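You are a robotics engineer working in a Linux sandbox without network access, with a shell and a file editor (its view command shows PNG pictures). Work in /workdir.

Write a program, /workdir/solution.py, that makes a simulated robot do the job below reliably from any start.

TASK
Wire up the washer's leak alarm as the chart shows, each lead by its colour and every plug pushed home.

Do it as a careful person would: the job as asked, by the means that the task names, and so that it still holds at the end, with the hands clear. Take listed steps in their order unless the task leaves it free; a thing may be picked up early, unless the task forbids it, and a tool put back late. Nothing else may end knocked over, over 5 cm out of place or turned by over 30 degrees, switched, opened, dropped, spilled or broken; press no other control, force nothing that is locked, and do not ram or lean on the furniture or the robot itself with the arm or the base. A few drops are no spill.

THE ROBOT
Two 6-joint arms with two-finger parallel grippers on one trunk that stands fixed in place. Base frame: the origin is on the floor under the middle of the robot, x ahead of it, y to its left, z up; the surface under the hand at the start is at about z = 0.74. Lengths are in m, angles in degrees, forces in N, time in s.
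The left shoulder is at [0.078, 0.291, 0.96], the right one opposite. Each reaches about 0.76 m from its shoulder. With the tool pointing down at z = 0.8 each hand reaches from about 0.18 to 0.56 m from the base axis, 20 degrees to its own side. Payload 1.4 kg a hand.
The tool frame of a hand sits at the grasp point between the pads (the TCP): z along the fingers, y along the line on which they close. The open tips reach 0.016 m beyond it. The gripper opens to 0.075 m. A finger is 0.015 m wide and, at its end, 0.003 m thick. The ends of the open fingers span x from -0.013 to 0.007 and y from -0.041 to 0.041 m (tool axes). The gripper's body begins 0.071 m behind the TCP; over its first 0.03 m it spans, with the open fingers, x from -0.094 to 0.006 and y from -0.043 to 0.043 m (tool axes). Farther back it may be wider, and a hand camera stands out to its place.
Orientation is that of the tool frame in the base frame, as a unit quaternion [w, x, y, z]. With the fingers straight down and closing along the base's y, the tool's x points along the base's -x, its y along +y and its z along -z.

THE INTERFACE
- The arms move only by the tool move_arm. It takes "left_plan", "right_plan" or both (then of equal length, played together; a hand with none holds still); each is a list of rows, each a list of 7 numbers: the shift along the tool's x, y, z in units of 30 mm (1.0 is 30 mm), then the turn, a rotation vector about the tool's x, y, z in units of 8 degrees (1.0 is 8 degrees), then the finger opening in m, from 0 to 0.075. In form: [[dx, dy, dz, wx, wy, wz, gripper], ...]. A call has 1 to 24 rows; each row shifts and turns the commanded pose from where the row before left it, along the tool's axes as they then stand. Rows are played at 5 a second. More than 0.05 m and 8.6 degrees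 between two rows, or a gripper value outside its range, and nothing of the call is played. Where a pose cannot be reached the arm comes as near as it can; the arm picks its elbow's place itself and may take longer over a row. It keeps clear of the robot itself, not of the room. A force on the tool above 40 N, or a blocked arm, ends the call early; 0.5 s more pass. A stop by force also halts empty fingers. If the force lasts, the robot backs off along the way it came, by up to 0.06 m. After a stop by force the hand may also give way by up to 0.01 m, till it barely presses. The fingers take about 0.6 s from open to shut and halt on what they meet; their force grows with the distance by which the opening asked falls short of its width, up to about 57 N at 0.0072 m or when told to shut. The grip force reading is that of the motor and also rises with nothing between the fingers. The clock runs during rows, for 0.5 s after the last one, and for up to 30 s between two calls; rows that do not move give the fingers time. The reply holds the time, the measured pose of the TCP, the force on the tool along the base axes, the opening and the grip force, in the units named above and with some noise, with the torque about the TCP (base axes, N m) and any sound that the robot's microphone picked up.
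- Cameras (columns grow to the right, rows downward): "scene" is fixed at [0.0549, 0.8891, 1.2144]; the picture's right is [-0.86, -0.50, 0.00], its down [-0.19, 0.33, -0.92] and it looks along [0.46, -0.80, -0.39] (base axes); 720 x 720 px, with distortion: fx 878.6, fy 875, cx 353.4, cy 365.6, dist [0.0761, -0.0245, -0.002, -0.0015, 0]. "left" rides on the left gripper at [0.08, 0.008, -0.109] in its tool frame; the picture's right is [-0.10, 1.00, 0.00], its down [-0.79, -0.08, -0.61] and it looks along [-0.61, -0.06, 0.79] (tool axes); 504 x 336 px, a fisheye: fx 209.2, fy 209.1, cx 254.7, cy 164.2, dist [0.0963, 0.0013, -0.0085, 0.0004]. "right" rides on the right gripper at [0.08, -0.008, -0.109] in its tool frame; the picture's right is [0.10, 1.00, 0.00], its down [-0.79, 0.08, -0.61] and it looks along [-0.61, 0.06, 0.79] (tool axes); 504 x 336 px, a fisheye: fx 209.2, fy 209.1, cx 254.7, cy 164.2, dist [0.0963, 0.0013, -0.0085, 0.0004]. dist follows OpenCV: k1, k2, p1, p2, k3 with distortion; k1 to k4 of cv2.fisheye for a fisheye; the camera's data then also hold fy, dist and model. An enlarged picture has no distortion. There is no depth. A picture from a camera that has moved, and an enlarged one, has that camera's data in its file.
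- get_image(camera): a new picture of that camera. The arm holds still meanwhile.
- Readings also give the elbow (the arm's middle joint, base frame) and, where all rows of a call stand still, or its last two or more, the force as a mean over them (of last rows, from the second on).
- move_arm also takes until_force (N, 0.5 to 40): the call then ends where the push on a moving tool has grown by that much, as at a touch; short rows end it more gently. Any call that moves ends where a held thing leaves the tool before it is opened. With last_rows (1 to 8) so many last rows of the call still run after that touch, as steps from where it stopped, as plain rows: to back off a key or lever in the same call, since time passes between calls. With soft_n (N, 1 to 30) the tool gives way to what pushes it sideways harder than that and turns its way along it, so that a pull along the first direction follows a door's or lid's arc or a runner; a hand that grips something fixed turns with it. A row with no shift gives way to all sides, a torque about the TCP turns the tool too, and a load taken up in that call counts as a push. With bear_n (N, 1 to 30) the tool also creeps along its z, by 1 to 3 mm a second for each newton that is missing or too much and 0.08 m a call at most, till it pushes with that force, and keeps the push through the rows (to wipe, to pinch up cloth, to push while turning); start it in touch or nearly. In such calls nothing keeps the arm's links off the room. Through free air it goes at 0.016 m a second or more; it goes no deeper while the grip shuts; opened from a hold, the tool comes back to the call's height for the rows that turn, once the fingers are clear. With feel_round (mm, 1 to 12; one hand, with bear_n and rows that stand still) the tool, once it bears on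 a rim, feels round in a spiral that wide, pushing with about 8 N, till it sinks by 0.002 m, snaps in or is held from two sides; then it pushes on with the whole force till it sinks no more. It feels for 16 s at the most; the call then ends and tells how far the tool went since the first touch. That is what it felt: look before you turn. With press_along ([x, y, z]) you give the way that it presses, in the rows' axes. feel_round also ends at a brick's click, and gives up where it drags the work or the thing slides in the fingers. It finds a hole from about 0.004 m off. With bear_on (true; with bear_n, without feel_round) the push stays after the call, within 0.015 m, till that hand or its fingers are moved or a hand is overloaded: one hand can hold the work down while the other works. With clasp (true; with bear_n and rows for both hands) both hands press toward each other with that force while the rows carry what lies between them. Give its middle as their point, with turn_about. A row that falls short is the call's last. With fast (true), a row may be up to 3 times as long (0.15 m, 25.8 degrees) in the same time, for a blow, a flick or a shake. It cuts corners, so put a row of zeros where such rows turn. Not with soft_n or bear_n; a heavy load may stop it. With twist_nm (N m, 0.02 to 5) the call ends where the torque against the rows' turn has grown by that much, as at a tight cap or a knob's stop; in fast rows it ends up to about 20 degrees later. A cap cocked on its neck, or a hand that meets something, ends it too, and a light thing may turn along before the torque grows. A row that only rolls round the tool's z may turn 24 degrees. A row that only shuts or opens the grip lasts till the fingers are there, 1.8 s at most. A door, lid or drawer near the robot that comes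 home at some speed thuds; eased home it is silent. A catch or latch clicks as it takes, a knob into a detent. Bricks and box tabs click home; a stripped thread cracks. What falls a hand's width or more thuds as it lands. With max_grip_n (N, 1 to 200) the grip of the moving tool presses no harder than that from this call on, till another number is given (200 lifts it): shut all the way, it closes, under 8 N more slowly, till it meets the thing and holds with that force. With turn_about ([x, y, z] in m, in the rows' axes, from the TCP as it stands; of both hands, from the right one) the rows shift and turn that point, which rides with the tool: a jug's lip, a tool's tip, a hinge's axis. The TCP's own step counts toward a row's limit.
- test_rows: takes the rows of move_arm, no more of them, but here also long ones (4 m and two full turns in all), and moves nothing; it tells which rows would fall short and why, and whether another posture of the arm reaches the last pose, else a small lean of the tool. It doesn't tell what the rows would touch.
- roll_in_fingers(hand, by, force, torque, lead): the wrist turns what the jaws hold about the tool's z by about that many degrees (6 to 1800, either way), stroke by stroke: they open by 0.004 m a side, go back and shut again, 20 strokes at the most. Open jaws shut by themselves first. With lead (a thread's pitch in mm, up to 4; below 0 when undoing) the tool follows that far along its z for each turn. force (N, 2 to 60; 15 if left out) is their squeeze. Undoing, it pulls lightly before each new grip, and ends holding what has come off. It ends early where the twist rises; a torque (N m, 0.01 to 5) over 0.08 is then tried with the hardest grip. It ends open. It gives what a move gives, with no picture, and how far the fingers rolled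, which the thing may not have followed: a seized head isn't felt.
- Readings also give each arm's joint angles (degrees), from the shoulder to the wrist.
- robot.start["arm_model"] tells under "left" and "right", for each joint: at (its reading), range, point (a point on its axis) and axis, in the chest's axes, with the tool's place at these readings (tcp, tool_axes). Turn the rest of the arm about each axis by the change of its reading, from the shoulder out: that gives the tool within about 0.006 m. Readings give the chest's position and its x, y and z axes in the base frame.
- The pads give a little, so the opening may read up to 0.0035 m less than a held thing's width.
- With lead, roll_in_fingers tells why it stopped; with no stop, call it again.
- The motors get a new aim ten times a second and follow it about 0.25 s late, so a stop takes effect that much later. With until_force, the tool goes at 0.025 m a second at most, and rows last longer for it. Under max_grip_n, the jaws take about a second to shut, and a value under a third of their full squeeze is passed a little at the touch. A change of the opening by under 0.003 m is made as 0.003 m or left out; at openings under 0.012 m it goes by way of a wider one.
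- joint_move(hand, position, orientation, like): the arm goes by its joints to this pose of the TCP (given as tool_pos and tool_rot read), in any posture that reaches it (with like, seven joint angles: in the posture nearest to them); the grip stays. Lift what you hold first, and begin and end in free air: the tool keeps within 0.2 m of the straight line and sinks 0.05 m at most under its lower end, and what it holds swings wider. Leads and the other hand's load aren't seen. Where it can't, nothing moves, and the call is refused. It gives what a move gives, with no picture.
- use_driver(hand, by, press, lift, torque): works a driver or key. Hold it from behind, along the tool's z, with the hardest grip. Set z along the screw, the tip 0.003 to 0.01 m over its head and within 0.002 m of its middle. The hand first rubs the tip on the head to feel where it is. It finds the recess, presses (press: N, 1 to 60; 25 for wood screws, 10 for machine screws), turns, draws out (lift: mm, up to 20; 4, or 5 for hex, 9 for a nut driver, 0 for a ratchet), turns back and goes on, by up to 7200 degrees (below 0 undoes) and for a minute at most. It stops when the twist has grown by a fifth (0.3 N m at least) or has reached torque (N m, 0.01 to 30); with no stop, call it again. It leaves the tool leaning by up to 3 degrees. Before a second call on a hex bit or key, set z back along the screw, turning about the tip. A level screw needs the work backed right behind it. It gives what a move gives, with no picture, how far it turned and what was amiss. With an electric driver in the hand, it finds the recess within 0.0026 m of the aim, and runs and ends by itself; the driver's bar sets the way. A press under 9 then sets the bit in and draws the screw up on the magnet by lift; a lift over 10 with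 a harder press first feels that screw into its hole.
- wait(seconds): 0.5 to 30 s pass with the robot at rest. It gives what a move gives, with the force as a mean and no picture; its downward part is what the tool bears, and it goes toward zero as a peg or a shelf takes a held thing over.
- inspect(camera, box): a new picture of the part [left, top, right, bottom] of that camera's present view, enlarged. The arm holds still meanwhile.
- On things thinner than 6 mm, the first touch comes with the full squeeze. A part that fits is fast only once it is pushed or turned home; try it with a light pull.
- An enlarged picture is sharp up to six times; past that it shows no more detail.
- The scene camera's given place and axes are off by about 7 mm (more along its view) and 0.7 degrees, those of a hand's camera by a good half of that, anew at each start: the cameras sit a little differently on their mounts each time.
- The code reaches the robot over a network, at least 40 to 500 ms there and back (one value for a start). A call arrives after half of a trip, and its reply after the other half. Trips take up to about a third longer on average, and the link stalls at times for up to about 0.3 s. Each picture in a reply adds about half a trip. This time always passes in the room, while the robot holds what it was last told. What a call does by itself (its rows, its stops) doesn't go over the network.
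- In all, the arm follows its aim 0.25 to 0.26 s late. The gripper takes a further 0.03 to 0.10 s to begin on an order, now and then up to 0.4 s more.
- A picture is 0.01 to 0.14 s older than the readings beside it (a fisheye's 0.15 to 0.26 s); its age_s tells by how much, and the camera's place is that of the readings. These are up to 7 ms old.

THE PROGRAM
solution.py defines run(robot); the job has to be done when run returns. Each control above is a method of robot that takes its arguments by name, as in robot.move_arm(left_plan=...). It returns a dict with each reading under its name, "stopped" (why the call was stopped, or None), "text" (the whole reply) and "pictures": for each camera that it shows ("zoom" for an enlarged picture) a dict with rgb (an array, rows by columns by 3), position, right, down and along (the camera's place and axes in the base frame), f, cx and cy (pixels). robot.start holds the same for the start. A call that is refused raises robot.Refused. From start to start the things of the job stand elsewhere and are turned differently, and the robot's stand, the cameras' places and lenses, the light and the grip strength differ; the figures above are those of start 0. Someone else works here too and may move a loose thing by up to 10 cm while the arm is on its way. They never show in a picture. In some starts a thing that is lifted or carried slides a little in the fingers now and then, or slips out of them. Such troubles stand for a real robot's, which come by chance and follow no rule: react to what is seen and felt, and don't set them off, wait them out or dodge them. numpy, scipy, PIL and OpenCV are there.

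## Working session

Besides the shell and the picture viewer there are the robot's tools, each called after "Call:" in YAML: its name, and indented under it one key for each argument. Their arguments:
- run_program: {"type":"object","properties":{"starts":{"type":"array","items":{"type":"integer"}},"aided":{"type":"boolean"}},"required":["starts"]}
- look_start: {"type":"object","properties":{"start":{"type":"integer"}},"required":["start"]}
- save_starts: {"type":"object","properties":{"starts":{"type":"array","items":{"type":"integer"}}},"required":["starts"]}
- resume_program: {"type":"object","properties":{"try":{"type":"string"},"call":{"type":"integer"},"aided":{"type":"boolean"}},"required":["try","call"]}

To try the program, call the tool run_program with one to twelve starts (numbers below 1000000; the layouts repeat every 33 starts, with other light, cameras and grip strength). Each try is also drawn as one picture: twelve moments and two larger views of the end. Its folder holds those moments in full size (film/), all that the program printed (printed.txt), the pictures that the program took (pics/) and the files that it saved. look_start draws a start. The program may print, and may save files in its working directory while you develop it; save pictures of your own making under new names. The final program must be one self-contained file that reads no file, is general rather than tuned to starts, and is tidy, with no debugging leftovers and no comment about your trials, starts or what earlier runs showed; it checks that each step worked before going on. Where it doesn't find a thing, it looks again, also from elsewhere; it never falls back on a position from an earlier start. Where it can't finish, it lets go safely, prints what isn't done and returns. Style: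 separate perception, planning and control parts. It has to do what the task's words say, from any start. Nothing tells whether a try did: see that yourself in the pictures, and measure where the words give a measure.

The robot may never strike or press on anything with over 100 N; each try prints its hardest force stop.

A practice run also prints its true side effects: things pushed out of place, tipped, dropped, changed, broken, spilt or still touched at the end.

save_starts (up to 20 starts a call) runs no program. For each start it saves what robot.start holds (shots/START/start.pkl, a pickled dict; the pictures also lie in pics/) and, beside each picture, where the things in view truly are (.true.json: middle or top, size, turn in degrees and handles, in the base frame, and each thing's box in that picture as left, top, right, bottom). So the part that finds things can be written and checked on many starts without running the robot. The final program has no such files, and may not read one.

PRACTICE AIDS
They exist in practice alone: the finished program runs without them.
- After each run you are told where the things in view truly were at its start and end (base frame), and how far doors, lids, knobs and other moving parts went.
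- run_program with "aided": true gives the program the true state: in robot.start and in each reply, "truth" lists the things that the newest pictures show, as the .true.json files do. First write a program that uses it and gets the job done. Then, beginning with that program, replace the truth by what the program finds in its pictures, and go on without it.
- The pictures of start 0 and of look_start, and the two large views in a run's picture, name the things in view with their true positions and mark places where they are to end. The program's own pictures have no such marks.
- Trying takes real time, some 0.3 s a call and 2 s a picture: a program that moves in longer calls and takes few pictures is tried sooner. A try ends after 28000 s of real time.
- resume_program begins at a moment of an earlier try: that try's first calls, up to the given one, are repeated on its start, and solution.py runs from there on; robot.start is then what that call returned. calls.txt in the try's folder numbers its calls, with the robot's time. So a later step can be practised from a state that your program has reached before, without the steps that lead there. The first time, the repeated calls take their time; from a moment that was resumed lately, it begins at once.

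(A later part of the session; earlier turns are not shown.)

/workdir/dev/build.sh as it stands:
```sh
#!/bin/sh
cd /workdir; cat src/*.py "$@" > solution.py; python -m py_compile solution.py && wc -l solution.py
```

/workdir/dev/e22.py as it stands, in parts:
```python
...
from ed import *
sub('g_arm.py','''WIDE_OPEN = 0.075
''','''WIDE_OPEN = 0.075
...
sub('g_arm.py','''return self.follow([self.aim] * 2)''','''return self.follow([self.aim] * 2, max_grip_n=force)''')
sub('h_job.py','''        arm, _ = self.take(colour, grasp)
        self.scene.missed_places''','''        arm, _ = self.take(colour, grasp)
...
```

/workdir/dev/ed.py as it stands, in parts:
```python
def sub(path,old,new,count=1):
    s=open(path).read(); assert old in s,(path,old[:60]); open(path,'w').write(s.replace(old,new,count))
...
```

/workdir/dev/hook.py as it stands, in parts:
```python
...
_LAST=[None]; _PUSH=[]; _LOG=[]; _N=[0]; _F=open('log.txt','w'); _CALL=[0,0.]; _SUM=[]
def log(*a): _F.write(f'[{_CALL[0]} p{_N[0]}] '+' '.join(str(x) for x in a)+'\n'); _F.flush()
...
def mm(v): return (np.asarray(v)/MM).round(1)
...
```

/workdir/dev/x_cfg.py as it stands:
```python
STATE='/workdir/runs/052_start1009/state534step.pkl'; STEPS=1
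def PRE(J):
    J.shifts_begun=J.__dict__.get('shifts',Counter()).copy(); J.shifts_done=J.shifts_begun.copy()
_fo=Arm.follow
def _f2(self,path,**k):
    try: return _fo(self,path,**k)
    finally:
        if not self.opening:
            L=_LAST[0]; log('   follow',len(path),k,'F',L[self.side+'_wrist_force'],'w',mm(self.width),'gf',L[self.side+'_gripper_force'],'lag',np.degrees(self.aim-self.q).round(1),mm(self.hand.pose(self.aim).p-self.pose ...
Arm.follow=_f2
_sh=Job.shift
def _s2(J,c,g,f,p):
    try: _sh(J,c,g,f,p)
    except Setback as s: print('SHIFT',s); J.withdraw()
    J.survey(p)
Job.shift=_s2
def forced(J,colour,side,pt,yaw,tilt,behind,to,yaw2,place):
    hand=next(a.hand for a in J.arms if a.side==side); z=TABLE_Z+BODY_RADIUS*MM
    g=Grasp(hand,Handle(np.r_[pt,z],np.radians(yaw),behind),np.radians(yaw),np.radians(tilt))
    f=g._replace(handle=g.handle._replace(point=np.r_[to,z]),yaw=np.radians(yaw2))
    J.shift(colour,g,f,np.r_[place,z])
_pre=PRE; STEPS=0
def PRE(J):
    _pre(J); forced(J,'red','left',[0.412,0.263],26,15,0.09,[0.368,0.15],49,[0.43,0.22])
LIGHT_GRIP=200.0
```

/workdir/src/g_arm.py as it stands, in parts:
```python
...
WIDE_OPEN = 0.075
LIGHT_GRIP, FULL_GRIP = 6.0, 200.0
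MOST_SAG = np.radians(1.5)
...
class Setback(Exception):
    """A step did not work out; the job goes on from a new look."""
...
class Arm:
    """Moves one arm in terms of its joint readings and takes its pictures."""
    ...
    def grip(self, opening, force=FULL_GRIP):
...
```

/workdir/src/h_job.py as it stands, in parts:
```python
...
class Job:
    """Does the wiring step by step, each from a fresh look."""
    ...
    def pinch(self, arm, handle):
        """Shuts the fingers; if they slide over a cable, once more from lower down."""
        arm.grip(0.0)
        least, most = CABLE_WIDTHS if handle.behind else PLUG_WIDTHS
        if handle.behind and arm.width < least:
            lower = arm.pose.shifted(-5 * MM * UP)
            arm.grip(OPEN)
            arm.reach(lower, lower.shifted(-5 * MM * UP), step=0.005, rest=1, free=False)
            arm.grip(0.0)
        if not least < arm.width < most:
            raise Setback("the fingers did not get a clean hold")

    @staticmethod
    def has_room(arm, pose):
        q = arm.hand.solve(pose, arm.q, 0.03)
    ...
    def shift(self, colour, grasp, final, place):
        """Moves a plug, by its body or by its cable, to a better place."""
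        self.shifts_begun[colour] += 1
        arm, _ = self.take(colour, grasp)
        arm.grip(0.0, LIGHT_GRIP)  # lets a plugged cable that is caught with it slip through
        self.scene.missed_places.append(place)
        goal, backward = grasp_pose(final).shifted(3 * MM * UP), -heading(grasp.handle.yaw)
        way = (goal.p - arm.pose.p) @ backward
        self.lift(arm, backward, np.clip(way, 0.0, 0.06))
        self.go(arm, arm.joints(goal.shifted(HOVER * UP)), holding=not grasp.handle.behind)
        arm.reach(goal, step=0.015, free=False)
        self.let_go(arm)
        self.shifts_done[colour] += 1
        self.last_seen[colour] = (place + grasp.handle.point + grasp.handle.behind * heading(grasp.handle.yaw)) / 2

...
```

```bash
cd /workdir && cut -c1-200 runs/062_start1009/log.txt
```

```text
[0 p0] shift ===== red left [0.412 0.263] yaw 26 tilt 15 behind 0.090 TO [0.368 0.15 ] yaw 49  plug [0.43 0.22]
[3 p1]   settle [-0.9 -0.8 -0.2] [0.  0.3 0.4]
[6 p2]   touch -2:0.3/5.5 -6:0.0/7.6 fwd -0.3
[7 p2]    follow 2 {'max_grip_n': 200.0} F [-1.3, 0.7, 9.2] w 2.7 gf 49.9 lag [ 0.   1.9  0.2 -1.8 -0.6 -0.5] [ -1.   -1.5 -11.3]
[7 p2]   grip w 2.7 z 20.9 F [-1.3, 0.7, 9.2]
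[8 p2]    follow 2 {'max_grip_n': 200.0} F [-1.2, 0.6, 9.1] w 2.7 gf 49.2 lag [ 0.   1.9  0.2 -1.8 -0.6 -0.5] [ -1.   -1.5 -11.3]
[8 p2]   grip w 2.7 z 20.9 F [-1.2, 0.6, 9.1]
[9 p2]    follow 1 {} F [0.3, 0.0, -2.1] w 2.7 gf 49.9 lag [ 0.1 -1.1 -0.9  1.3 -0.4 -0.5] [ 4.4 -1.9  9. ]
[10 p2]    follow 12 {} F [14.5, 5.0, -11.5] w 2.7 gf 49.4 lag [ 1.7 -2.3  0.7 13.2 -4.1 -0.2] [-56.3 -11.5   2.1]
[11 p2] PRINT SHIFT the left arm did not get where it was sent
[12 p2]    follow 5 {} F [-1.4, 1.1, 5.2] w 2.7 gf 49.9 lag [ 0.1  0.9  0.1 -2.1 -0.3 -0.1] [ 4.  -2.4 -3.7]
[13 p2]    follow 2 {} F [-0.7, 1.1, 1.6] w 2.7 gf 50.0 lag [ 0.1  0.1 -0.  -0.1 -0.  -0.1] [ 0.1 -0.7 -0.4]
[17 p3]   survey [0.43 0.22] 
[18 p3] PRINT Not done: the red plug at hot valve
```

```bash
cd /workdir && cat > dev/e23.py <<'EOF'
import sys; sys.path.insert(0,'../dev')
from ed import *
sub('h_job.py','''        arm.grip(0.0, LIGHT_GRIP)  # lets a plugged cable that is caught with it slip through
''','')
sub('h_job.py','''            raise Setback("the fingers did not get a clean hold")
''','''            raise Setback("the fingers did not get a clean hold")
        if handle.behind:
            arm.grip(0.0, LIGHT_GRIP)  # so that a cable that holds back slips through instead of being tugged
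''')
sub('g_arm.py','LIGHT_GRIP, FULL_GRIP = 6.0, 200.0','LIGHT_GRIP, FULL_GRIP = 4.0, 200.0')
EOF
(cd src && python ../dev/e23.py); sed -i '$d' dev/x_cfg.py; dev/build.sh dev/hook.py dev/x_res.py dev/x_cfg.py
```

```text
2447 solution.py
```

Call:
resume_program:
  try: "052_start1009"
  call: 534

```text
start 1009: the program ran to its end; ended at 787 s after 18 calls; force stops 0; side effects: none; picture: runs/063_start1009/film.png
truly, at the start (base frame, m): blue lead middle [0.313, 0.117, 0.743]; blue plug middle [0.434, 0.111, 0.747], turned -115.0 degrees; blue plug middle [0.394, 0.027, 0.747], turned -115.0 degrees; red lead middle [0.559, 0.378, 0.743]; red plug middle [0.655, 0.447, 0.747], turned -74.0 degrees; red plug middle [0.681, 0.358, 0.747], turned -74.0 degrees; yellow lead middle [0.332, -0.113, 0.743]; yellow plug middle [0.449, -0.081, 0.747], turned -97.0 degrees; yellow plug middle [0.437, -0.172, 0.747], turned -97.0 degrees; green lead middle [0.363, 0.0, 0.743]; green plug middle [0.474, 0.048, 0.747], turned -89.0 degrees; green plug middle [0.476, -0.044, 0.747], turned -89.0 degrees; black lead middle [0.387, -0.349, 0.743]; black plug middle [0.459, -0.255, 0.747], turned -60.0 degrees; black plug middle [0.505, -0.334, 0.747], turned -60.0 degrees
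truly, at the end (base frame, m): blue lead middle [0.416, 0.202, 0.76]; blue plug middle [0.524, 0.282, 0.778], turned -89.0 degrees; blue plug middle [0.524, 0.136, 0.778], turned -90.0 degrees; red lead middle [0.396, 0.127, 0.771]; red plug middle [0.524, 0.096, 0.778], turned -90.0 degrees; red plug middle [0.452, 0.226, 0.747], turned 136.0 degrees; yellow lead middle [0.42, -0.037, 0.76]; yellow plug middle [0.524, 0.056, 0.778], turned -90.0 degrees; yellow plug middle [0.524, -0.087, 0.778], turned -90.0 degrees; green lead middle [0.433, -0.111, 0.766]; green plug middle [0.524, 0.016, 0.778], turned -90.0 degrees; green plug middle [0.524, -0.243, 0.778], turned -90.0 degrees; black lead middle [0.42, -0.075, 0.757]; black plug middle [0.522, -0.024, 0.778], turned -90.0 degrees; black plug middle [0.522, -0.165, 0.778], turned -90.0 degrees
pushes  home 9 | shift red | Not done: the red plug at hot valve
```

```bash
cd /workdir && cut -c1-200 runs/063_start1009/log.txt
```

```text
[0 p0] shift ===== red left [0.412 0.263] yaw 26 tilt 15 behind 0.090 TO [0.368 0.15 ] yaw 49  plug [0.43 0.22]
[3 p1]   settle [-0.6 -0.9 -0.1] [-0.1  0.4  0.4]
[6 p2]   touch -2:0.4/5.2 -6:-0.2/8.4 fwd -0.7
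[7 p2]    follow 2 {'max_grip_n': 200.0} F [-0.5, 0.2, 8.4] w 2.7 gf 49.9 lag [ 0.2  1.9  0.2 -1.8 -0.  -0.5] [ -1.4  -0.8 -11.6]
[7 p2]   grip w 2.7 z 21.1 F [-0.5, 0.2, 8.4]
[8 p2]    follow 2 {'max_grip_n': 4.0} F [-1.9, 0.7, 7.6] w 3.5 gf 4.8 lag [ 0.2  1.9  0.3 -1.8  0.  -0.4] [ -1.5  -0.7 -11.6]
[8 p2]   grip w 3.5 z 21.1 F [-1.9, 0.7, 7.6]
[9 p2]    follow 1 {} F [1.8, -0.6, -2.6] w 3.7 gf 5.5 lag [ 0.2 -1.1 -0.8  1.  -0.1 -0.5] [ 5.2 -1.5  8.9]
[10 p2]    follow 12 {} F [3.6, 1.5, -2.8] w 3.7 gf 5.9 lag [ 0.4 -0.7 -0.5  5.3 -1.  -0.4] [-17.8  -1.4   3.6]
[11 p2]    follow 8 {} F [1.1, 4.6, -0.5] w 3.7 gf 5.9 lag [ 1.5  0.8 -0.7  3.  -3.7  0.2] [-17.  -14.   -1.5]
[12 p2]    follow 4 {} F [2.8, 4.8, 1.0] w 3.7 gf 5.9 lag [ 1.6  1.1  0.5  1.3 -5.3 -0.1] [-23.1 -16.9  -7.6]
[13 p2]    follow 2 {} F [1.4, 0.8, 0.2] w 3.7 gf 5.4 lag [ 0.3 -0.1  0.   0.3 -1.  -0. ] [-2.8 -4.   0.4]
[17 p3]   survey [0.43 0.22] red 0.446,0.231 48 s1.39 c0.00
[18 p3] PRINT Not done: the red plug at hot valve
```

```bash
cd /workdir && cat > dev/x_tug.py <<'EOF'
_fo=Arm.follow
def _f2(self,path,**k):
    try: return _fo(self,path,**k)
    finally:
        if not self.opening and (self.width<0.005 or np.abs(self.aim-self.q).max()>np.radians(5)) and _INSHIFT[0]:
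            L=_LAST[0]; log('   follow',len(path),'F',L[self.side+'_wrist_force'],'w',mm(self.width),'gf',L[self.side+'_gripper_force'],'lag',np.degrees(np.abs(self.aim-self.q)).max().round(1))
Arm.follow=_f2
_INSHIFT=[0]; _sh=Job.shift
def _s2(*a):
    _INSHIFT[0]=1
    try: _sh(*a)
    finally: _INSHIFT[0]=0
Job.shift=_s2
EOF
dev/build.sh dev/hook.py dev/x_tug.py
```

```text
2425 solution.py
```

Call:
run_program:
  starts: [1024,1026,1027,1035,1036,1038,1042,1043,1044,1047]

```text
start 1024: the program ran to its end; ended at 934 s after 668 calls; force stops 0; side effects: none; picture: runs/064_start1024/film.png
truly, at the start (base frame, m): blue lead middle [0.256, 0.118, 0.743]; blue plug middle [0.347, 0.198, 0.747], turned -72.0 degrees; blue plug middle [0.377, 0.11, 0.747], turned -72.0 degrees; red lead middle [0.333, 0.414, 0.743]; red plug middle [0.431, 0.485, 0.747], turned -77.0 degrees; red plug middle [0.452, 0.395, 0.747], turned -77.0 degrees; yellow lead middle [0.264, -0.163, 0.743]; yellow plug middle [0.354, -0.083, 0.747], turned -71.0 degrees; yellow plug middle [0.385, -0.17, 0.747], turned -71.0 degrees; green lead middle [0.299, -0.014, 0.743]; green plug middle [0.397, 0.057, 0.747], turned -77.0 degrees; green plug middle [0.418, -0.033, 0.747], turned -77.0 degrees; black lead middle [0.592, -0.279, 0.747]; black plug middle [0.703, -0.215, 0.747], turned -106.0 degrees; black plug middle [0.679, -0.304, 0.747], turned -106.0 degrees
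truly, at the end (base frame, m): blue lead middle [0.367, 0.209, 0.759]; blue plug middle [0.474, 0.282, 0.778], turned -90.0 degrees; blue plug middle [0.474, 0.136, 0.778], turned -90.0 degrees; red lead middle [0.364, 0.148, 0.759]; red plug middle [0.474, 0.2, 0.778], turned -90.0 degrees; red plug middle [0.474, 0.096, 0.778], turned -90.0 degrees; yellow lead middle [0.367, -0.016, 0.758]; yellow plug middle [0.474, 0.056, 0.778], turned -90.0 degrees; yellow plug middle [0.474, -0.087, 0.778], turned -90.0 degrees; green lead middle [0.384, -0.11, 0.761]; green plug middle [0.474, 0.016, 0.778], turned -90.0 degrees; green plug middle [0.474, -0.243, 0.778], turned -90.0 degrees; black lead middle [0.38, -0.081, 0.78]; black plug middle [0.472, -0.165, 0.778], turned 90.0 degrees; black plug middle [0.472, -0.024, 0.778], turned -90.0 degrees
pushes 13!, 20!, 16!, 20!, 16!, 20!, 16!, 20!, 13!, 20!, 16!, 20!, 16!, 20!, 20!, 20!, 20!, 20!, 16!, 20!, home 10 | shift green | shift black | Trying again: no room for the fingers at the  | shift black | black lead is not where it was seen | shift black | Trying again: a place is out of the right arm | shift black | shift black | shift black | All leads are plugged in as the chart shows.

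start 1026: the program ran to its end; ended at 997 s after 676 calls; force stops 0; side effects: none; picture: runs/064_start1026/film.png
truly, at the start (base frame, m): blue lead middle [0.285, 0.028, 0.743]; blue plug middle [0.378, 0.106, 0.747], turned -72.0 degrees; blue plug middle [0.406, 0.019, 0.747], turned -72.0 degrees; red lead middle [0.371, 0.402, 0.743]; red plug middle [0.491, 0.422, 0.747], turned -103.0 degrees; red plug middle [0.47, 0.333, 0.747], turned -103.0 degrees; yellow lead middle [0.352, -0.142, 0.743]; yellow plug middle [0.459, -0.086, 0.747], turned -85.0 degrees; yellow plug middle [0.468, -0.177, 0.747], turned -85.0 degrees; green lead middle [0.356, 0.09, 0.744]; green plug middle [0.443, 0.174, 0.747], turned -69.0 degrees; green plug middle [0.477, 0.088, 0.747], turned -69.0 degrees; black lead middle [0.637, -0.434, 0.743]; black plug middle [0.703, -0.334, 0.747], turned -56.0 degrees; black plug middle [0.754, -0.411, 0.747], turned -56.0 degrees
truly, at the end (base frame, m): blue lead middle [0.418, 0.197, 0.76]; blue plug middle [0.524, 0.282, 0.778], turned -89.0 degrees; blue plug middle [0.524, 0.136, 0.778], turned -90.0 degrees; red lead middle [0.422, 0.17, 0.757]; red plug middle [0.524, 0.2, 0.778], turned -91.0 degrees; red plug middle [0.524, 0.096, 0.778], turned -90.0 degrees; yellow lead middle [0.416, -0.016, 0.759]; yellow plug middle [0.524, 0.056, 0.778], turned -90.0 degrees; yellow plug middle [0.524, -0.087, 0.778], turned -90.0 degrees; green lead middle [0.438, -0.105, 0.763]; green plug middle [0.524, -0.243, 0.778], turned -90.0 degrees; green plug middle [0.524, 0.016, 0.778], turned -90.0 degrees; black lead middle [0.416, -0.093, 0.76]; black plug middle [0.522, -0.024, 0.778], turned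 -90.0 degrees; black plug middle [0.522, -0.165, 0.778], turned -90.0 degrees
pushes 13!, 20!, 16!, 20!, 16!, 20!, 13!, 20!, 13!, 20!, 13!, 20!, 20!, 20!, 13!, 20!, 13!, 20!, 16!, 20!, home 10 | shift blue | shift blue | shift blue | shift black | All leads are plugged in as the chart shows.

start 1027: the program ran to its end; ended at 1045 s after 678 calls; force stops 0; side effects: none; picture: runs/064_start1027/film.png
truly, at the start (base frame, m): blue lead middle [0.361, 0.125, 0.743]; blue plug middle [0.477, 0.162, 0.747], turned -94.0 degrees; blue plug middle [0.468, 0.07, 0.747], turned -96.0 degrees; red lead middle [0.646, 0.507, 0.743]; red plug middle [0.763, 0.477, 0.747], turned -126.0 degrees; red plug middle [0.709, 0.403, 0.747], turned -126.0 degrees; yellow lead middle [0.276, 0.071, 0.743]; yellow plug middle [0.398, 0.059, 0.747], turned -114.0 degrees; yellow plug middle [0.354, -0.018, 0.747], turned -118.0 degrees; green lead middle [0.366, 0.17, 0.744]; green plug middle [0.483, 0.196, 0.747], turned -97.0 degrees; green plug middle [0.472, 0.114, 0.747], turned -100.0 degrees; black lead middle [0.394, -0.332, 0.743]; black plug middle [0.498, -0.274, 0.747], turned -83.0 degrees; black plug middle [0.508, -0.365, 0.747], turned -83.0 degrees
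truly, at the end (base frame, m): blue lead middle [0.417, 0.259, 0.759]; blue plug middle [0.524, 0.332, 0.778], turned -90.0 degrees; blue plug middle [0.524, 0.186, 0.778], turned -90.0 degrees; red lead middle [0.415, 0.195, 0.759]; red plug middle [0.524, 0.25, 0.778], turned -90.0 degrees; red plug middle [0.524, 0.146, 0.778], turned -90.0 degrees; yellow lead middle [0.45, -0.019, 0.761]; yellow plug middle [0.524, 0.106, 0.778], turned -89.0 degrees; yellow plug middle [0.524, -0.037, 0.778], turned -90.0 degrees; green lead middle [0.465, -0.072, 0.766]; green plug middle [0.524, 0.066, 0.778], turned -89.0 degrees; green plug middle [0.524, -0.193, 0.778], turned -90.0 degrees; black lead middle [0.416, -0.044, 0.759]; black plug middle [0.522, 0.026, 0.778], turned -90.0 degrees; black plug middle [0.522, -0.115, 0.778], turned -90.0 degrees
pushes 13!, 20!, 16!, 20!, 13!, 20!, 16!, 20!, 13!, 20!, 20!, 20!, 13!, 20!, 16!, 20!, 13!, 20!, 13!, 20!, home 10 | shift yellow | shift green | shift red | All leads are plugged in as the chart shows.

start 1035: the program ran to its end; ended at 948 s after 657 calls; force stops 0; side effects: none; picture: runs/064_start1035/film.png
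truly, at the start (base frame, m): blue lead middle [0.303, 0.214, 0.743]; blue plug middle [0.396, 0.291, 0.747], turned -73.0 degrees; blue plug middle [0.423, 0.203, 0.747], turned -73.0 degrees; red lead middle [0.441, 0.48, 0.743]; red plug middle [0.536, 0.554, 0.747], turned -75.0 degrees; red plug middle [0.561, 0.465, 0.747], turned -75.0 degrees; yellow lead middle [0.256, -0.112, 0.743]; yellow plug middle [0.35, -0.036, 0.747], turned -73.0 degrees; yellow plug middle [0.376, -0.124, 0.747], turned -73.0 degrees; green lead middle [0.285, 0.101, 0.743]; green plug middle [0.398, 0.145, 0.747], turned -91.0 degrees; green plug middle [0.396, 0.053, 0.747], turned -91.0 degrees; black lead middle [0.517, -0.345, 0.743]; black plug middle [0.604, -0.264, 0.747], turned -70.0 degrees; black plug middle [0.636, -0.35, 0.747], turned -70.0 degrees
truly, at the end (base frame, m): blue lead middle [0.368, 0.255, 0.755]; blue plug middle [0.474, 0.332, 0.778], turned -90.0 degrees; blue plug middle [0.474, 0.186, 0.778], turned -90.0 degrees; red lead middle [0.367, 0.206, 0.773]; red plug middle [0.474, 0.146, 0.778], turned -90.0 degrees; red plug middle [0.474, 0.25, 0.778], turned 89.0 degrees; yellow lead middle [0.367, 0.034, 0.758]; yellow plug middle [0.474, 0.106, 0.778], turned -90.0 degrees; yellow plug middle [0.474, -0.037, 0.778], turned -90.0 degrees; green lead middle [0.387, -0.059, 0.757]; green plug middle [0.474, 0.066, 0.778], turned -90.0 degrees; green plug middle [0.474, -0.193, 0.778], turned -90.0 degrees; black lead middle [0.37, -0.058, 0.766]; black plug middle [0.472, -0.115, 0.778], turned 90.0 degrees; black plug middle [0.472, 0.026, 0.778], turned -90.0 degrees
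pushes 13!, 20!, 16!, 20!, 13!, 20!, 20!, 20!, 16!, 20!, 13!, 20!, 13!, 20!, 16!, 20!, 16!, 20!, 13!, 20!, home 10 | shift red | shift black | right arm did not get where it was sent | shift black | All leads are plugged in as the chart shows.

start 1036: the program ran to its end; ended at 799 s after 577 calls; force stops 0; side effects: none; picture: runs/064_start1036/film.png
truly, at the start (base frame, m): blue lead middle [0.259, 0.172, 0.743]; blue plug middle [0.369, 0.223, 0.747], turned -87.0 degrees; blue plug middle [0.373, 0.131, 0.747], turned -87.0 degrees; red lead middle [0.5, 0.377, 0.743]; red plug middle [0.596, 0.445, 0.747], turned -74.0 degrees; red plug middle [0.621, 0.356, 0.747], turned -74.0 degrees; yellow lead middle [0.247, -0.188, 0.743]; yellow plug middle [0.325, -0.096, 0.747], turned -63.0 degrees; yellow plug middle [0.367, -0.178, 0.747], turned -63.0 degrees; green lead middle [0.311, 0.064, 0.743]; green plug middle [0.432, 0.067, 0.747], turned -111.0 degrees; green plug middle [0.399, -0.018, 0.747], turned -111.0 degrees; black lead middle [0.457, -0.38, 0.743]; black plug middle [0.575, -0.36, 0.747], turned -103.0 degrees; black plug middle [0.553, -0.45, 0.747], turned -103.0 degrees
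truly, at the end (base frame, m): blue lead middle [0.386, 0.211, 0.758]; blue plug middle [0.474, 0.136, 0.778], turned -90.0 degrees; blue plug middle [0.474, 0.282, 0.778], turned -90.0 degrees; red lead middle [0.366, 0.148, 0.772]; red plug middle [0.474, 0.096, 0.778], turned -90.0 degrees; red plug middle [0.474, 0.2, 0.778], turned 90.0 degrees; yellow lead middle [0.367, -0.016, 0.758]; yellow plug middle [0.474, 0.056, 0.778], turned -90.0 degrees; yellow plug middle [0.474, -0.087, 0.778], turned -90.0 degrees; green lead middle [0.384, -0.113, 0.762]; green plug middle [0.474, 0.016, 0.778], turned -90.0 degrees; green plug middle [0.474, -0.243, 0.778], turned -90.0 degrees; black lead middle [0.366, -0.097, 0.76]; black plug middle [0.472, -0.024, 0.778], turned -89.0 degrees; black plug middle [0.472, -0.165, 0.778], turned -90.0 degrees
pushes 13!, 20!, 20!, 20!, 16!, 20!, 13!, 20!, 16!, 20!, 16!, 20!, 13!, 20!, 13!, 20!, 13!, 20!, 13!, 20!, home 10 | shift red | All leads are plugged in as the chart shows.

start 1038: the program ran to its end; ended at 951 s after 664 calls; force stops 0; side effects: none; picture: runs/064_start1038/film.png
truly, at the start (base frame, m): blue lead middle [0.275, 0.218, 0.743]; blue plug middle [0.378, 0.278, 0.747], turned -82.0 degrees; blue plug middle [0.393, 0.188, 0.747], turned -85.0 degrees; red lead middle [0.339, 0.427, 0.743]; red plug middle [0.4, 0.531, 0.747], turned -53.0 degrees; red plug middle [0.456, 0.457, 0.747], turned -53.0 degrees; yellow lead middle [0.242, -0.099, 0.743]; yellow plug middle [0.349, -0.042, 0.747], turned -84.0 degrees; yellow plug middle [0.358, -0.133, 0.747], turned -84.0 degrees; green lead middle [0.309, 0.119, 0.743]; green plug middle [0.428, 0.145, 0.747], turned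 -97.0 degrees; green plug middle [0.41, 0.055, 0.747], turned -101.0 degrees; black lead middle [0.521, -0.28, 0.743]; black plug middle [0.64, -0.254, 0.747], turned -105.0 degrees; black plug middle [0.617, -0.343, 0.747], turned -105.0 degrees
truly, at the end (base frame, m): blue lead middle [0.367, 0.259, 0.759]; blue plug middle [0.474, 0.332, 0.778], turned -90.0 degrees; blue plug middle [0.474, 0.186, 0.778], turned -90.0 degrees; red lead middle [0.364, 0.196, 0.759]; red plug middle [0.474, 0.25, 0.778], turned -90.0 degrees; red plug middle [0.474, 0.146, 0.778], turned -90.0 degrees; yellow lead middle [0.367, 0.036, 0.758]; yellow plug middle [0.474, 0.106, 0.778], turned -90.0 degrees; yellow plug middle [0.474, -0.037, 0.778], turned -90.0 degrees; green lead middle [0.384, -0.061, 0.761]; green plug middle [0.474, 0.066, 0.778], turned -89.0 degrees; green plug middle [0.474, -0.193, 0.778], turned -91.0 degrees; black lead middle [0.374, -0.036, 0.768]; black plug middle [0.472, -0.115, 0.778], turned 91.0 degrees; black plug middle [0.472, 0.026, 0.778], turned -89.0 degrees
pushes 16!, 20!, 13!, 20!, 13!, 20!, 13!, 20!, 13!, 20!, 16!, 20!, 13!, 20!, 16!, 20!, 13!, 20!, 16!, 20!, home 10 | shift green | shift black | left arm did not get where it was sent | shift black | shift black | shift black | All leads are plugged in as the chart shows.

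start 1042: the program ran to its end; ended at 814 s after 639 calls; force stops 0; side effects: none; picture: runs/064_start1042/film.png
truly, at the start (base frame, m): blue lead middle [0.313, 0.117, 0.743]; blue plug middle [0.434, 0.111, 0.747], turned -115.0 degrees; blue plug middle [0.394, 0.027, 0.747], turned -115.0 degrees; red lead middle [0.559, 0.378, 0.743]; red plug middle [0.655, 0.447, 0.747], turned -74.0 degrees; red plug middle [0.681, 0.358, 0.747], turned -74.0 degrees; yellow lead middle [0.332, -0.113, 0.743]; yellow plug middle [0.449, -0.081, 0.747], turned -97.0 degrees; yellow plug middle [0.437, -0.172, 0.747], turned -97.0 degrees; green lead middle [0.363, 0.0, 0.743]; green plug middle [0.474, 0.048, 0.747], turned -89.0 degrees; green plug middle [0.476, -0.044, 0.747], turned -89.0 degrees; black lead middle [0.387, -0.349, 0.743]; black plug middle [0.459, -0.255, 0.747], turned -60.0 degrees; black plug middle [0.505, -0.334, 0.747], turned -60.0 degrees
truly, at the end (base frame, m): blue lead middle [0.428, 0.187, 0.766]; blue plug middle [0.524, 0.282, 0.778], turned -89.0 degrees; blue plug middle [0.524, 0.136, 0.778], turned -90.0 degrees; red lead middle [0.416, 0.16, 0.767]; red plug middle [0.524, 0.096, 0.778], turned -90.0 degrees; red plug middle [0.524, 0.2, 0.778], turned 90.0 degrees; yellow lead middle [0.42, -0.037, 0.76]; yellow plug middle [0.524, 0.056, 0.778], turned -90.0 degrees; yellow plug middle [0.524, -0.087, 0.778], turned -90.0 degrees; green lead middle [0.433, -0.112, 0.766]; green plug middle [0.524, 0.016, 0.778], turned -90.0 degrees; green plug middle [0.524, -0.243, 0.778], turned -91.0 degrees; black lead middle [0.421, -0.073, 0.756]; black plug middle [0.522, -0.024, 0.778], turned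 -90.0 degrees; black plug middle [0.522, -0.165, 0.778], turned -91.0 degrees
pushes 16!, 20!, 13!, 20!, 16!, 20!, 13!, 20!, 16!, 20!, 13!, 20!, 13!, 20!, 16!, 20!, 13!, 20!, 13!, 20!, home 10 | shift green | shift red | left arm did not get where it was sent | shift red | All leads are plugged in as the chart shows.

start 1043: the program ran to its end; ended at 898 s after 624 calls; force stops 0; side effects: none; picture: runs/064_start1043/film.png
truly, at the start (base frame, m): blue lead middle [0.244, -0.014, 0.744]; blue plug middle [0.335, 0.06, 0.747], turned -74.0 degrees; blue plug middle [0.364, -0.011, 0.747], turned -68.0 degrees; red lead middle [0.426, 0.46, 0.743]; red plug middle [0.544, 0.437, 0.747], turned -123.0 degrees; red plug middle [0.494, 0.36, 0.747], turned -123.0 degrees; yellow lead middle [0.288, -0.238, 0.743]; yellow plug middle [0.388, -0.17, 0.747], turned -78.0 degrees; yellow plug middle [0.407, -0.26, 0.747], turned -78.0 degrees; green lead middle [0.317, -0.005, 0.743]; green plug middle [0.429, 0.039, 0.747], turned -90.0 degrees; green plug middle [0.429, -0.053, 0.747], turned -88.0 degrees; black lead middle [0.364, -0.374, 0.743]; black plug middle [0.479, -0.4, 0.747], turned -125.0 degrees; black plug middle [0.426, -0.475, 0.747], turned -125.0 degrees; wiring chart middle [0.7, 0.043, 0.873], turned -90.0 degrees
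truly, at the end (base frame, m): blue lead middle [0.367, 0.16, 0.758]; blue plug middle [0.474, 0.232, 0.778], turned -90.0 degrees; blue plug middle [0.474, 0.086, 0.778], turned -90.0 degrees; red lead middle [0.364, 0.097, 0.759]; red plug middle [0.474, 0.15, 0.777], turned -90.0 degrees; red plug middle [0.474, 0.046, 0.778], turned -90.0 degrees; yellow lead middle [0.368, -0.052, 0.759]; yellow plug middle [0.474, 0.006, 0.778], turned -90.0 degrees; yellow plug middle [0.474, -0.137, 0.778], turned -90.0 degrees; green lead middle [0.384, -0.164, 0.762]; green plug middle [0.474, -0.034, 0.778], turned -90.0 degrees; green plug middle [0.474, -0.293, 0.778], turned -91.0 degrees; black lead middle [0.366, -0.144, 0.76]; black plug middle [0.472, -0.074, 0.778], turned -89.0 degrees; black plug middle [0.472, -0.215, 0.778], turned -90.0 degrees
pushes 20!, 20!, 16!, 20!, 13!, 20!, 16!, 20!, 13!, 20!, 13!, 20!, 16!, 20!, 16!, 20!, 16!, 20!, 13!, 20!, home 10 | shift blue | shift blue | shift green | shift black | All leads are plugged in as the chart shows.

start 1044: the program ran to its end; ended at 970 s after 624 calls; force stops 0; side effects: none; picture: runs/064_start1044/film.png
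truly, at the start (base frame, m): blue lead middle [0.346, 0.183, 0.743]; blue plug middle [0.45, 0.244, 0.747], turned -82.0 degrees; blue plug middle [0.463, 0.153, 0.747], turned -82.0 degrees; red lead middle [0.553, 0.541, 0.743]; red plug middle [0.669, 0.509, 0.747], turned -128.0 degrees; red plug middle [0.612, 0.436, 0.747], turned -128.0 degrees; yellow lead middle [0.279, -0.011, 0.744]; yellow plug middle [0.378, 0.059, 0.747], turned -74.0 degrees; yellow plug middle [0.398, -0.03, 0.747], turned -78.0 degrees; green lead middle [0.323, 0.075, 0.743]; green plug middle [0.451, 0.109, 0.747], turned -96.0 degrees; green plug middle [0.415, 0.012, 0.747], turned -93.0 degrees; black lead middle [0.548, -0.277, 0.743]; black plug middle [0.668, -0.246, 0.747], turned -104.0 degrees; black plug middle [0.645, -0.335, 0.747], turned -104.0 degrees
truly, at the end (base frame, m): blue lead middle [0.417, 0.259, 0.759]; blue plug middle [0.524, 0.332, 0.778], turned -90.0 degrees; blue plug middle [0.524, 0.186, 0.778], turned -90.0 degrees; red lead middle [0.414, 0.196, 0.759]; red plug middle [0.524, 0.25, 0.778], turned -90.0 degrees; red plug middle [0.524, 0.146, 0.778], turned -90.0 degrees; yellow lead middle [0.439, -0.014, 0.76]; yellow plug middle [0.524, 0.106, 0.778], turned -89.0 degrees; yellow plug middle [0.524, -0.037, 0.778], turned -90.0 degrees; green lead middle [0.436, -0.057, 0.76]; green plug middle [0.524, 0.066, 0.778], turned -90.0 degrees; green plug middle [0.524, -0.193, 0.778], turned -90.0 degrees; black lead middle [0.423, -0.066, 0.759]; black plug middle [0.522, 0.026, 0.778], turned -90.0 degrees; black plug middle [0.521, -0.115, 0.778], turned -90.0 degrees
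pushes 13!, 20!, 13!, 20!, 13!, 20!, 16!, 20!, 13!, 20!, 13!, 20!, 13!, 20!, 13!, 20!, 16!, 20!, 13!, 20!, home 10 | right arm did not get where it was sent | shift red | shift black | shift green | All leads are plugged in as the chart shows.

start 1047: the program ran to its end; ended at 1031 s after 592 calls; force stops 0; side effects: none; picture: runs/064_start1047/film.png
truly, at the start (base frame, m): blue lead middle [0.308, 0.127, 0.743]; blue plug middle [0.429, 0.139, 0.747], turned -106.0 degrees; blue plug middle [0.403, 0.051, 0.747], turned -106.0 degrees; red lead middle [0.516, 0.368, 0.743]; red plug middle [0.636, 0.381, 0.747], turned -106.0 degrees; red plug middle [0.611, 0.293, 0.747], turned -106.0 degrees; yellow lead middle [0.269, -0.178, 0.743]; yellow plug middle [0.384, -0.201, 0.747], turned -122.0 degrees; yellow plug middle [0.342, -0.276, 0.747], turned -124.0 degrees; green lead middle [0.305, -0.06, 0.743]; green plug middle [0.409, -0.01, 0.747], turned -90.0 degrees; green plug middle [0.424, -0.1, 0.747], turned -86.0 degrees; black lead middle [0.548, -0.473, 0.743]; black plug middle [0.624, -0.382, 0.747], turned -63.0 degrees; black plug middle [0.666, -0.463, 0.747], turned -63.0 degrees
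truly, at the end (base frame, m): blue lead middle [0.367, 0.109, 0.759]; blue plug middle [0.474, 0.182, 0.778], turned -90.0 degrees; blue plug middle [0.474, 0.036, 0.778], turned -90.0 degrees; red lead middle [0.364, 0.047, 0.759]; red plug middle [0.474, 0.1, 0.778], turned -90.0 degrees; red plug middle [0.474, -0.004, 0.778], turned -90.0 degrees; yellow lead middle [0.366, -0.116, 0.759]; yellow plug middle [0.474, -0.044, 0.778], turned -90.0 degrees; yellow plug middle [0.474, -0.187, 0.778], turned -90.0 degrees; green lead middle [0.384, -0.21, 0.762]; green plug middle [0.474, -0.084, 0.778], turned -90.0 degrees; green plug middle [0.474, -0.343, 0.778], turned -90.0 degrees; black lead middle [0.367, -0.195, 0.763]; black plug middle [0.472, -0.265, 0.778], turned 90.0 degrees; black plug middle [0.472, -0.124, 0.778], turned 91.0 degrees
pushes 20!, 20!, 13!, 20!, 16!, 20!, 16!, 20!, 16!, 20!, 13!, 20!, 13!, 20!, 16!, 20!, 13!, 20!, 16!, 20!, home 10 | shift green | shift black | shift black | All leads are plugged in as the chart shows.
```

```bash
cd /workdir && for r in runs/064_*; do echo "== $r"; grep -E "shift =====|follow|did not get|ROBOT" $r/log.txt | sed -E 's/ +/ /g' | awk '/shift =====/{print substr($0,1,110); next} /follow/{ if ($0 !~ /follow [12] /) print "     " substr($0,1,90); next} {print substr($0,1,120)}'; done | head -190
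```

```text
== runs/064_start1024
[280 p107] shift ===== green right [ 0.338 -0.098] yaw 41 tilt 15 behind 0.060 TO [ 0.35 -0.157] yaw 11 plug [
     [292 p109] follow 10 F [-1.1, -0.6, -1.3] w 3.3 gf 7.9 lag 0.6
     [293 p109] follow 5 F [-1.7, -0.7, 0.4] w 3.3 gf 7.4 lag 0.8
     [294 p109] follow 4 F [-0.6, 0.7, 1.1] w 3.3 gf 7.6 lag 1.0
[450 p170] shift ===== black right [ 0.646 -0.3 ] yaw 6 tilt 37 behind 0.050 TO [ 0.564 -0.375] yaw 6 plug [ 0
[454 p172] shift ===== black right [ 0.591 -0.256] yaw -2 tilt 15 behind 0.140 TO [ 0.404 -0.473] yaw -1 plug 
[458 p174] shift ===== black right [ 0.655 -0.212] yaw 53 tilt 37 behind 0.060 TO [ 0.353 -0.279] yaw 53 plug 
[474 p182] shift ===== black right [ 0.667 -0.212] yaw 45 tilt 37 behind 0.050 TO [ 0.362 -0.136] yaw 45 plug 
     [485 p184] follow 7 F [0.1, -0.5, -1.7] w 3.3 gf 8.5 lag 2.6
     [486 p184] follow 23 F [-2.4, -1.3, 1.2] w 3.3 gf 8.5 lag 1.1
     [487 p184] follow 5 F [-1.9, 0.1, 0.4] w 3.3 gf 8.9 lag 1.4
[561 p211] shift ===== black right [ 0.421 -0.176] yaw 80 tilt 15 behind 0.000 TO [ 0.311 -0.166] yaw 80 plug 
[579 p214] shift ===== black left [ 0.316 -0.175] yaw -112 tilt 30 behind 0.000 TO [ 0.39 -0.125] yaw -22 plug
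== runs/064_start1026
[366 p133] shift ===== blue left [0.351 0.097] yaw 21 tilt 15 behind 0.040 TO [0.412 0.133] yaw 21 plug [0.45 
     [376 p135] follow 7 F [-0.1, 0.5, -0.9] w 3.6 gf 6.3 lag 0.7
     [377 p135] follow 5 F [-1.3, -0.2, -0.1] w 3.6 gf 6.3 lag 0.8
     [378 p135] follow 4 F [1.1, 0.1, 0.7] w 3.6 gf 6.3 lag 2.5
[455 p165] shift ===== blue left [0.402 0.057] yaw -61 tilt 15 behind 0.060 TO [0.408 0.168] yaw -1 plug [0.47
     [467 p167] follow 13 F [-0.3, -0.2, -0.9] w 3.4 gf 5.8 lag 0.6
     [468 p167] follow 10 F [-2.3, -0.3, 0.2] w 3.4 gf 6.1 lag 1.0
     [469 p167] follow 3 F [-0.1, -0.1, 1.4] w 3.4 gf 5.7 lag 1.2
[481 p171] shift ===== blue left [0.515 0.129] yaw 4 tilt 30 behind 0.000 TO [0.368 0.088] yaw 4 plug [0.37 0.
[536 p188] shift ===== black right [ 0.604 -0.498] yaw -23 tilt 30 behind 0.190 TO [ 0.356 -0.403] yaw -3 plug
     [547 p190] follow 18 F [-0.3, 0.9, -0.3] w 3.2 gf 7.5 lag 1.6
     [548 p190] follow 11 F [1.9, 0.2, -1.2] w 3.2 gf 7.5 lag 1.1
     [549 p190] follow 5 F [0.8, -0.1, 1.4] w 3.2 gf 7.2 lag 0.6
== runs/064_start1027
[88 p34] shift ===== yellow left [0.371 0.054] yaw 17 tilt 15 behind 0.050 TO [ 0.402 -0.003] yaw 17 plug [0.4
     [98 p36] follow 7 F [-0.1, 0.0, -1.4] w 3.5 gf 7.2 lag 1.0
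     [99 p36] follow 6 F [-1.5, 1.4, -1.3] w 3.5 gf 7.1 lag 1.3
     [100 p36] follow 4 F [0.6, 0.3, 0.4] w 3.5 gf 7.3 lag 1.3
[230 p83] shift ===== green left [0.471 0.109] yaw 16 tilt 22 behind 0.000 TO [0.45 0.026] yaw 16 plug [0.45 0
[404 p149] shift ===== red left [0.601 0.555] yaw 22 tilt 37 behind 0.180 TO [0.345 0.459] yaw 2 plug [0.53 0.
     [419 p151] follow 17 F [-0.1, -0.3, -1.1] w 0.5 gf 57.8 lag 1.9
     [420 p151] follow 11 F [1.2, 0.9, -1.2] w 0.3 gf 58.4 lag 2.2
     [421 p151] follow 5 F [0.3, -0.1, 0.6] w 0.0 gf 49.2 lag 1.0
== runs/064_start1035
[398 p150] shift ===== red left [0.43 0.351] yaw 27 tilt 30 behind 0.060 TO [0.346 0.263] yaw -3 plug [0.41 0.
     [410 p152] follow 13 F [0.2, 0.3, -1.1] w 3.6 gf 5.7 lag 0.6
     [411 p152] follow 5 F [1.4, 0.1, -0.9] w 3.6 gf 6.6 lag 1.1
     [412 p152] follow 5 F [0.0, -0.4, 0.7] w 3.6 gf 6.4 lag 1.6
[564 p210] shift ===== black right [ 0.406 -0.158] yaw -46 tilt 15 behind 0.040 TO [ 0.358 -0.188] yaw -46 plu
     [574 p212] follow 8 F [3.5, -2.8, -4.1] w 3.6 gf 6.2 lag 1.9
     [575 p212] follow 5 F [8.9, 1.7, -7.2] w 3.6 gf 6.4 lag 7.6
[576 p212] PRINT Trying again: the right arm did not get where it was sent
[582 p213] shift ===== black right [ 0.426 -0.209] yaw -48 tilt 37 behind 0.000 TO [ 0.385 -0.237] yaw -18 plu
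== runs/064_start1036
[381 p143] shift ===== red left [0.401 0.262] yaw 26 tilt 15 behind 0.050 TO [0.383 0.29 ] yaw 56 plug [0.41 0
     [392 p145] follow 7 F [0.2, -0.3, -1.2] w 3.6 gf 7.0 lag 1.0
     [393 p145] follow 6 F [1.9, -0.8, -0.9] w 3.6 gf 6.9 lag 1.0
     [394 p145] follow 4 F [-1.3, 0.5, 1.6] w 3.6 gf 7.4 lag 0.9
== runs/064_start1038
[281 p100] shift ===== green right [ 0.336 -0.035] yaw 48 tilt 15 behind 0.050 TO [0.368 0.018] yaw 48 plug [0
     [292 p102] follow 7 F [-0.3, 0.3, -1.0] w 3.4 gf 7.3 lag 1.2
     [293 p102] follow 5 F [-0.9, -2.0, 0.4] w 3.4 gf 7.4 lag 1.2
     [294 p102] follow 4 F [-1.4, -1.0, 0.3] w 3.4 gf 7.4 lag 1.0
[523 p184] shift ===== black left [ 0.379 -0.142] yaw -40 tilt 22 behind 0.090 TO [ 0.378 -0. ] yaw -70 plug [
     [534 p186] follow 19 F [5.3, -3.3, -3.4] w 3.7 gf 5.4 lag 7.6
[535 p186] PRINT Trying again: the left arm did not get where it was sent
[542 p187] shift ===== black left [ 0.327 -0.092] yaw -40 tilt 15 behind 0.140 TO [0.375 0.071] yaw -76 plug [
     [554 p189] follow 15 F [0.7, -0.7, -1.4] w 3.7 gf 6.3 lag 1.1
     [555 p189] follow 11 F [0.7, -0.9, 0.0] w 3.7 gf 6.2 lag 1.0
     [556 p189] follow 4 F [-1.2, 0.3, 2.7] w 3.7 gf 6.2 lag 0.8
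[562 p190] shift ===== black left [ 0.392 -0.058] yaw -76 tilt 15 behind 0.000 TO [ 0.31 -0.129] yaw -16 plug 
[580 p193] shift ===== black left [ 0.317 -0.133] yaw -72 tilt 30 behind 0.000 TO [ 0.333 -0.188] yaw -42 plug
== runs/064_start1042
[398 p142] shift ===== green right [ 0.374 -0.123] yaw 35 tilt 15 behind 0.080 TO [ 0.361 -0.258] yaw 67 plug 
     [411 p145] follow 13 F [-0.6, 0.0, -1.0] w 3.7 gf 6.9 lag 1.8
     [412 p145] follow 10 F [-2.0, 0.8, 1.3] w 3.7 gf 6.8 lag 1.0
     [413 p145] follow 4 F [-0.8, -0.2, 1.1] w 3.7 gf 6.7 lag 0.5
[529 p186] shift ===== red left [0.401 0.255] yaw 24 tilt 15 behind 0.100 TO [0.363 0.139] yaw 50 plug [0.43 0
     [540 p188] follow 13 F [7.3, 2.8, -4.4] w 3.7 gf 5.3 lag 8.6
[541 p188] PRINT Trying again: the left arm did not get where it was sent
[547 p189] shift ===== red left [0.484 0.276] yaw 20 tilt 37 behind 0.000 TO [0.426 0.316] yaw -10 plug [0.43 
== runs/064_start1043
[132 p56] shift ===== blue right [0.281 0.041] yaw 35 tilt 15 behind 0.060 TO [0.346 0.084] yaw 35 plug [0.4 0
     [143 p58] follow 7 F [0.3, 0.0, 0.0] w 3.8 gf 7.1 lag 1.2
     [144 p58] follow 6 F [-1.8, -1.8, 0.0] w 4.0 gf 7.3 lag 0.6
     [145 p58] follow 4 F [-0.7, 0.1, 0.9] w 4.0 gf 7.1 lag 0.8
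[197 p77] shift ===== blue left [0.373 0.033] yaw -45 tilt 15 behind 0.040 TO [0.362 0.151] yaw -15 plug [0.4 
     [207 p79] follow 14 F [0.0, 0.6, -1.1] w 3.4 gf 7.8 lag 1.0
     [208 p79] follow 5 F [1.1, -0.2, -0.6] w 3.4 gf 7.8 lag 0.8
     [209 p79] follow 4 F [0.6, -0.5, 0.9] w 3.4 gf 7.6 lag 1.0
[264 p99] shift ===== green left [ 0.413 -0.056] yaw -23 tilt 15 behind 0.040 TO [0.323 0.034] yaw 7 plug [0.3
     [277 p101] follow 16 F [1.1, 0.5, -0.9] w 3.4 gf 8.7 lag 1.3
     [278 p101] follow 6 F [2.0, -0.8, -1.0] w 3.4 gf 8.4 lag 1.3
     [279 p101] follow 4 F [2.3, -0.4, 0.7] w 3.4 gf 8.0 lag 2.6
[483 p175] shift ===== black right [ 0.441 -0.384] yaw -36 tilt 15 behind 0.050 TO [ 0.474 -0.438] yaw -6 plug
     [493 p177] follow 7 F [0.6, 0.2, -1.8] w 3.4 gf 8.0 lag 1.4
     [494 p177] follow 7 F [0.2, 0.1, 1.1] w 3.4 gf 7.3 lag 1.0
     [495 p177] follow 4 F [-2.2, 0.7, 0.9] w 3.4 gf 8.0 lag 1.2
== runs/064_start1044
[242 p87] PRINT Trying again: the right arm did not get where it was sent
[255 p91] shift ===== red left [0.57 0.468] yaw -35 tilt 30 behind 0.050 TO [0.399 0.376] yaw -5 plug [0.45 0.
     [265 p93] follow 13 F [0.7, -0.6, -1.3] w 3.6 gf 5.1 lag 1.1
     [266 p93] follow 11 F [1.8, 1.2, -0.9] w 3.6 gf 6.0 lag 0.7
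     [267 p93] follow 4 F [-0.2, 1.1, 0.5] w 3.6 gf 5.4 lag 0.7
[368 p129] shift ===== black right [ 0.499 -0.248] yaw 42 tilt 22 behind 0.180 TO [ 0.372 -0.42 ] yaw 30 plug 
     [378 p131] follow 12 F [0.7, -0.4, -0.7] w 3.6 gf 5.7 lag 0.8
     [379 p131] follow 7 F [2.0, -0.7, -0.9] w 3.6 gf 6.3 lag 0.8
     [380 p131] follow 4 F [-1.3, 1.8, 1.2] w 3.6 gf 6.0 lag 1.1
[547 p188] shift ===== green right [ 0.453 -0.111] yaw -36 tilt 15 behind 0.000 TO [ 0.464 -0.171] yaw -6 plug
== runs/064_start1047
[269 p101] shift ===== green right [ 0.341 -0.193] yaw 45 tilt 15 behind 0.050 TO [ 0.378 -0.132] yaw 45 plug 
     [279 p103] follow 7 F [-0.4, -1.4, -1.1] w 3.7 gf 7.4 lag 0.8
     [280 p103] follow 5 F [-1.3, -0.5, -0.4] w 3.7 gf 6.7 lag 0.9
     [281 p103] follow 4 F [-0.8, -0.3, 1.1] w 3.7 gf 7.4 lag 1.0
[444 p162] shift ===== black right [ 0.535 -0.431] yaw 37 tilt 15 behind 0.130 TO [ 0.305 -0.173] yaw -30 plug
     [455 p164] follow 10 F [-0.3, 0.2, -1.7] w 3.7 gf 6.7 lag 1.1
     [456 p164] follow 20 F [0.3, -0.4, 1.0] w 3.7 gf 7.4 lag 0.5
     [457 p164] follow 4 F [0.3, -0.1, 1.1] w 3.7 gf 7.7 lag 0.6
[464 p166] shift ===== black right [ 0.332 -0.196] yaw -50 tilt 15 behind 0.080 TO [ 0.308 -0.413] yaw 18 plug
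     [475 p168] follow 7 F [0.3, -0.2, -1.3] w 3.7 gf 4.9 lag 1.0
     [476 p168] follow 19 F [1.6, -0.2, -0.8] w 3.7 gf 4.8 lag 0.8
     [477 p168] follow 4 F [1.2, -0.3, 1.0] w 3.7 gf 4.2 lag 0.5
```

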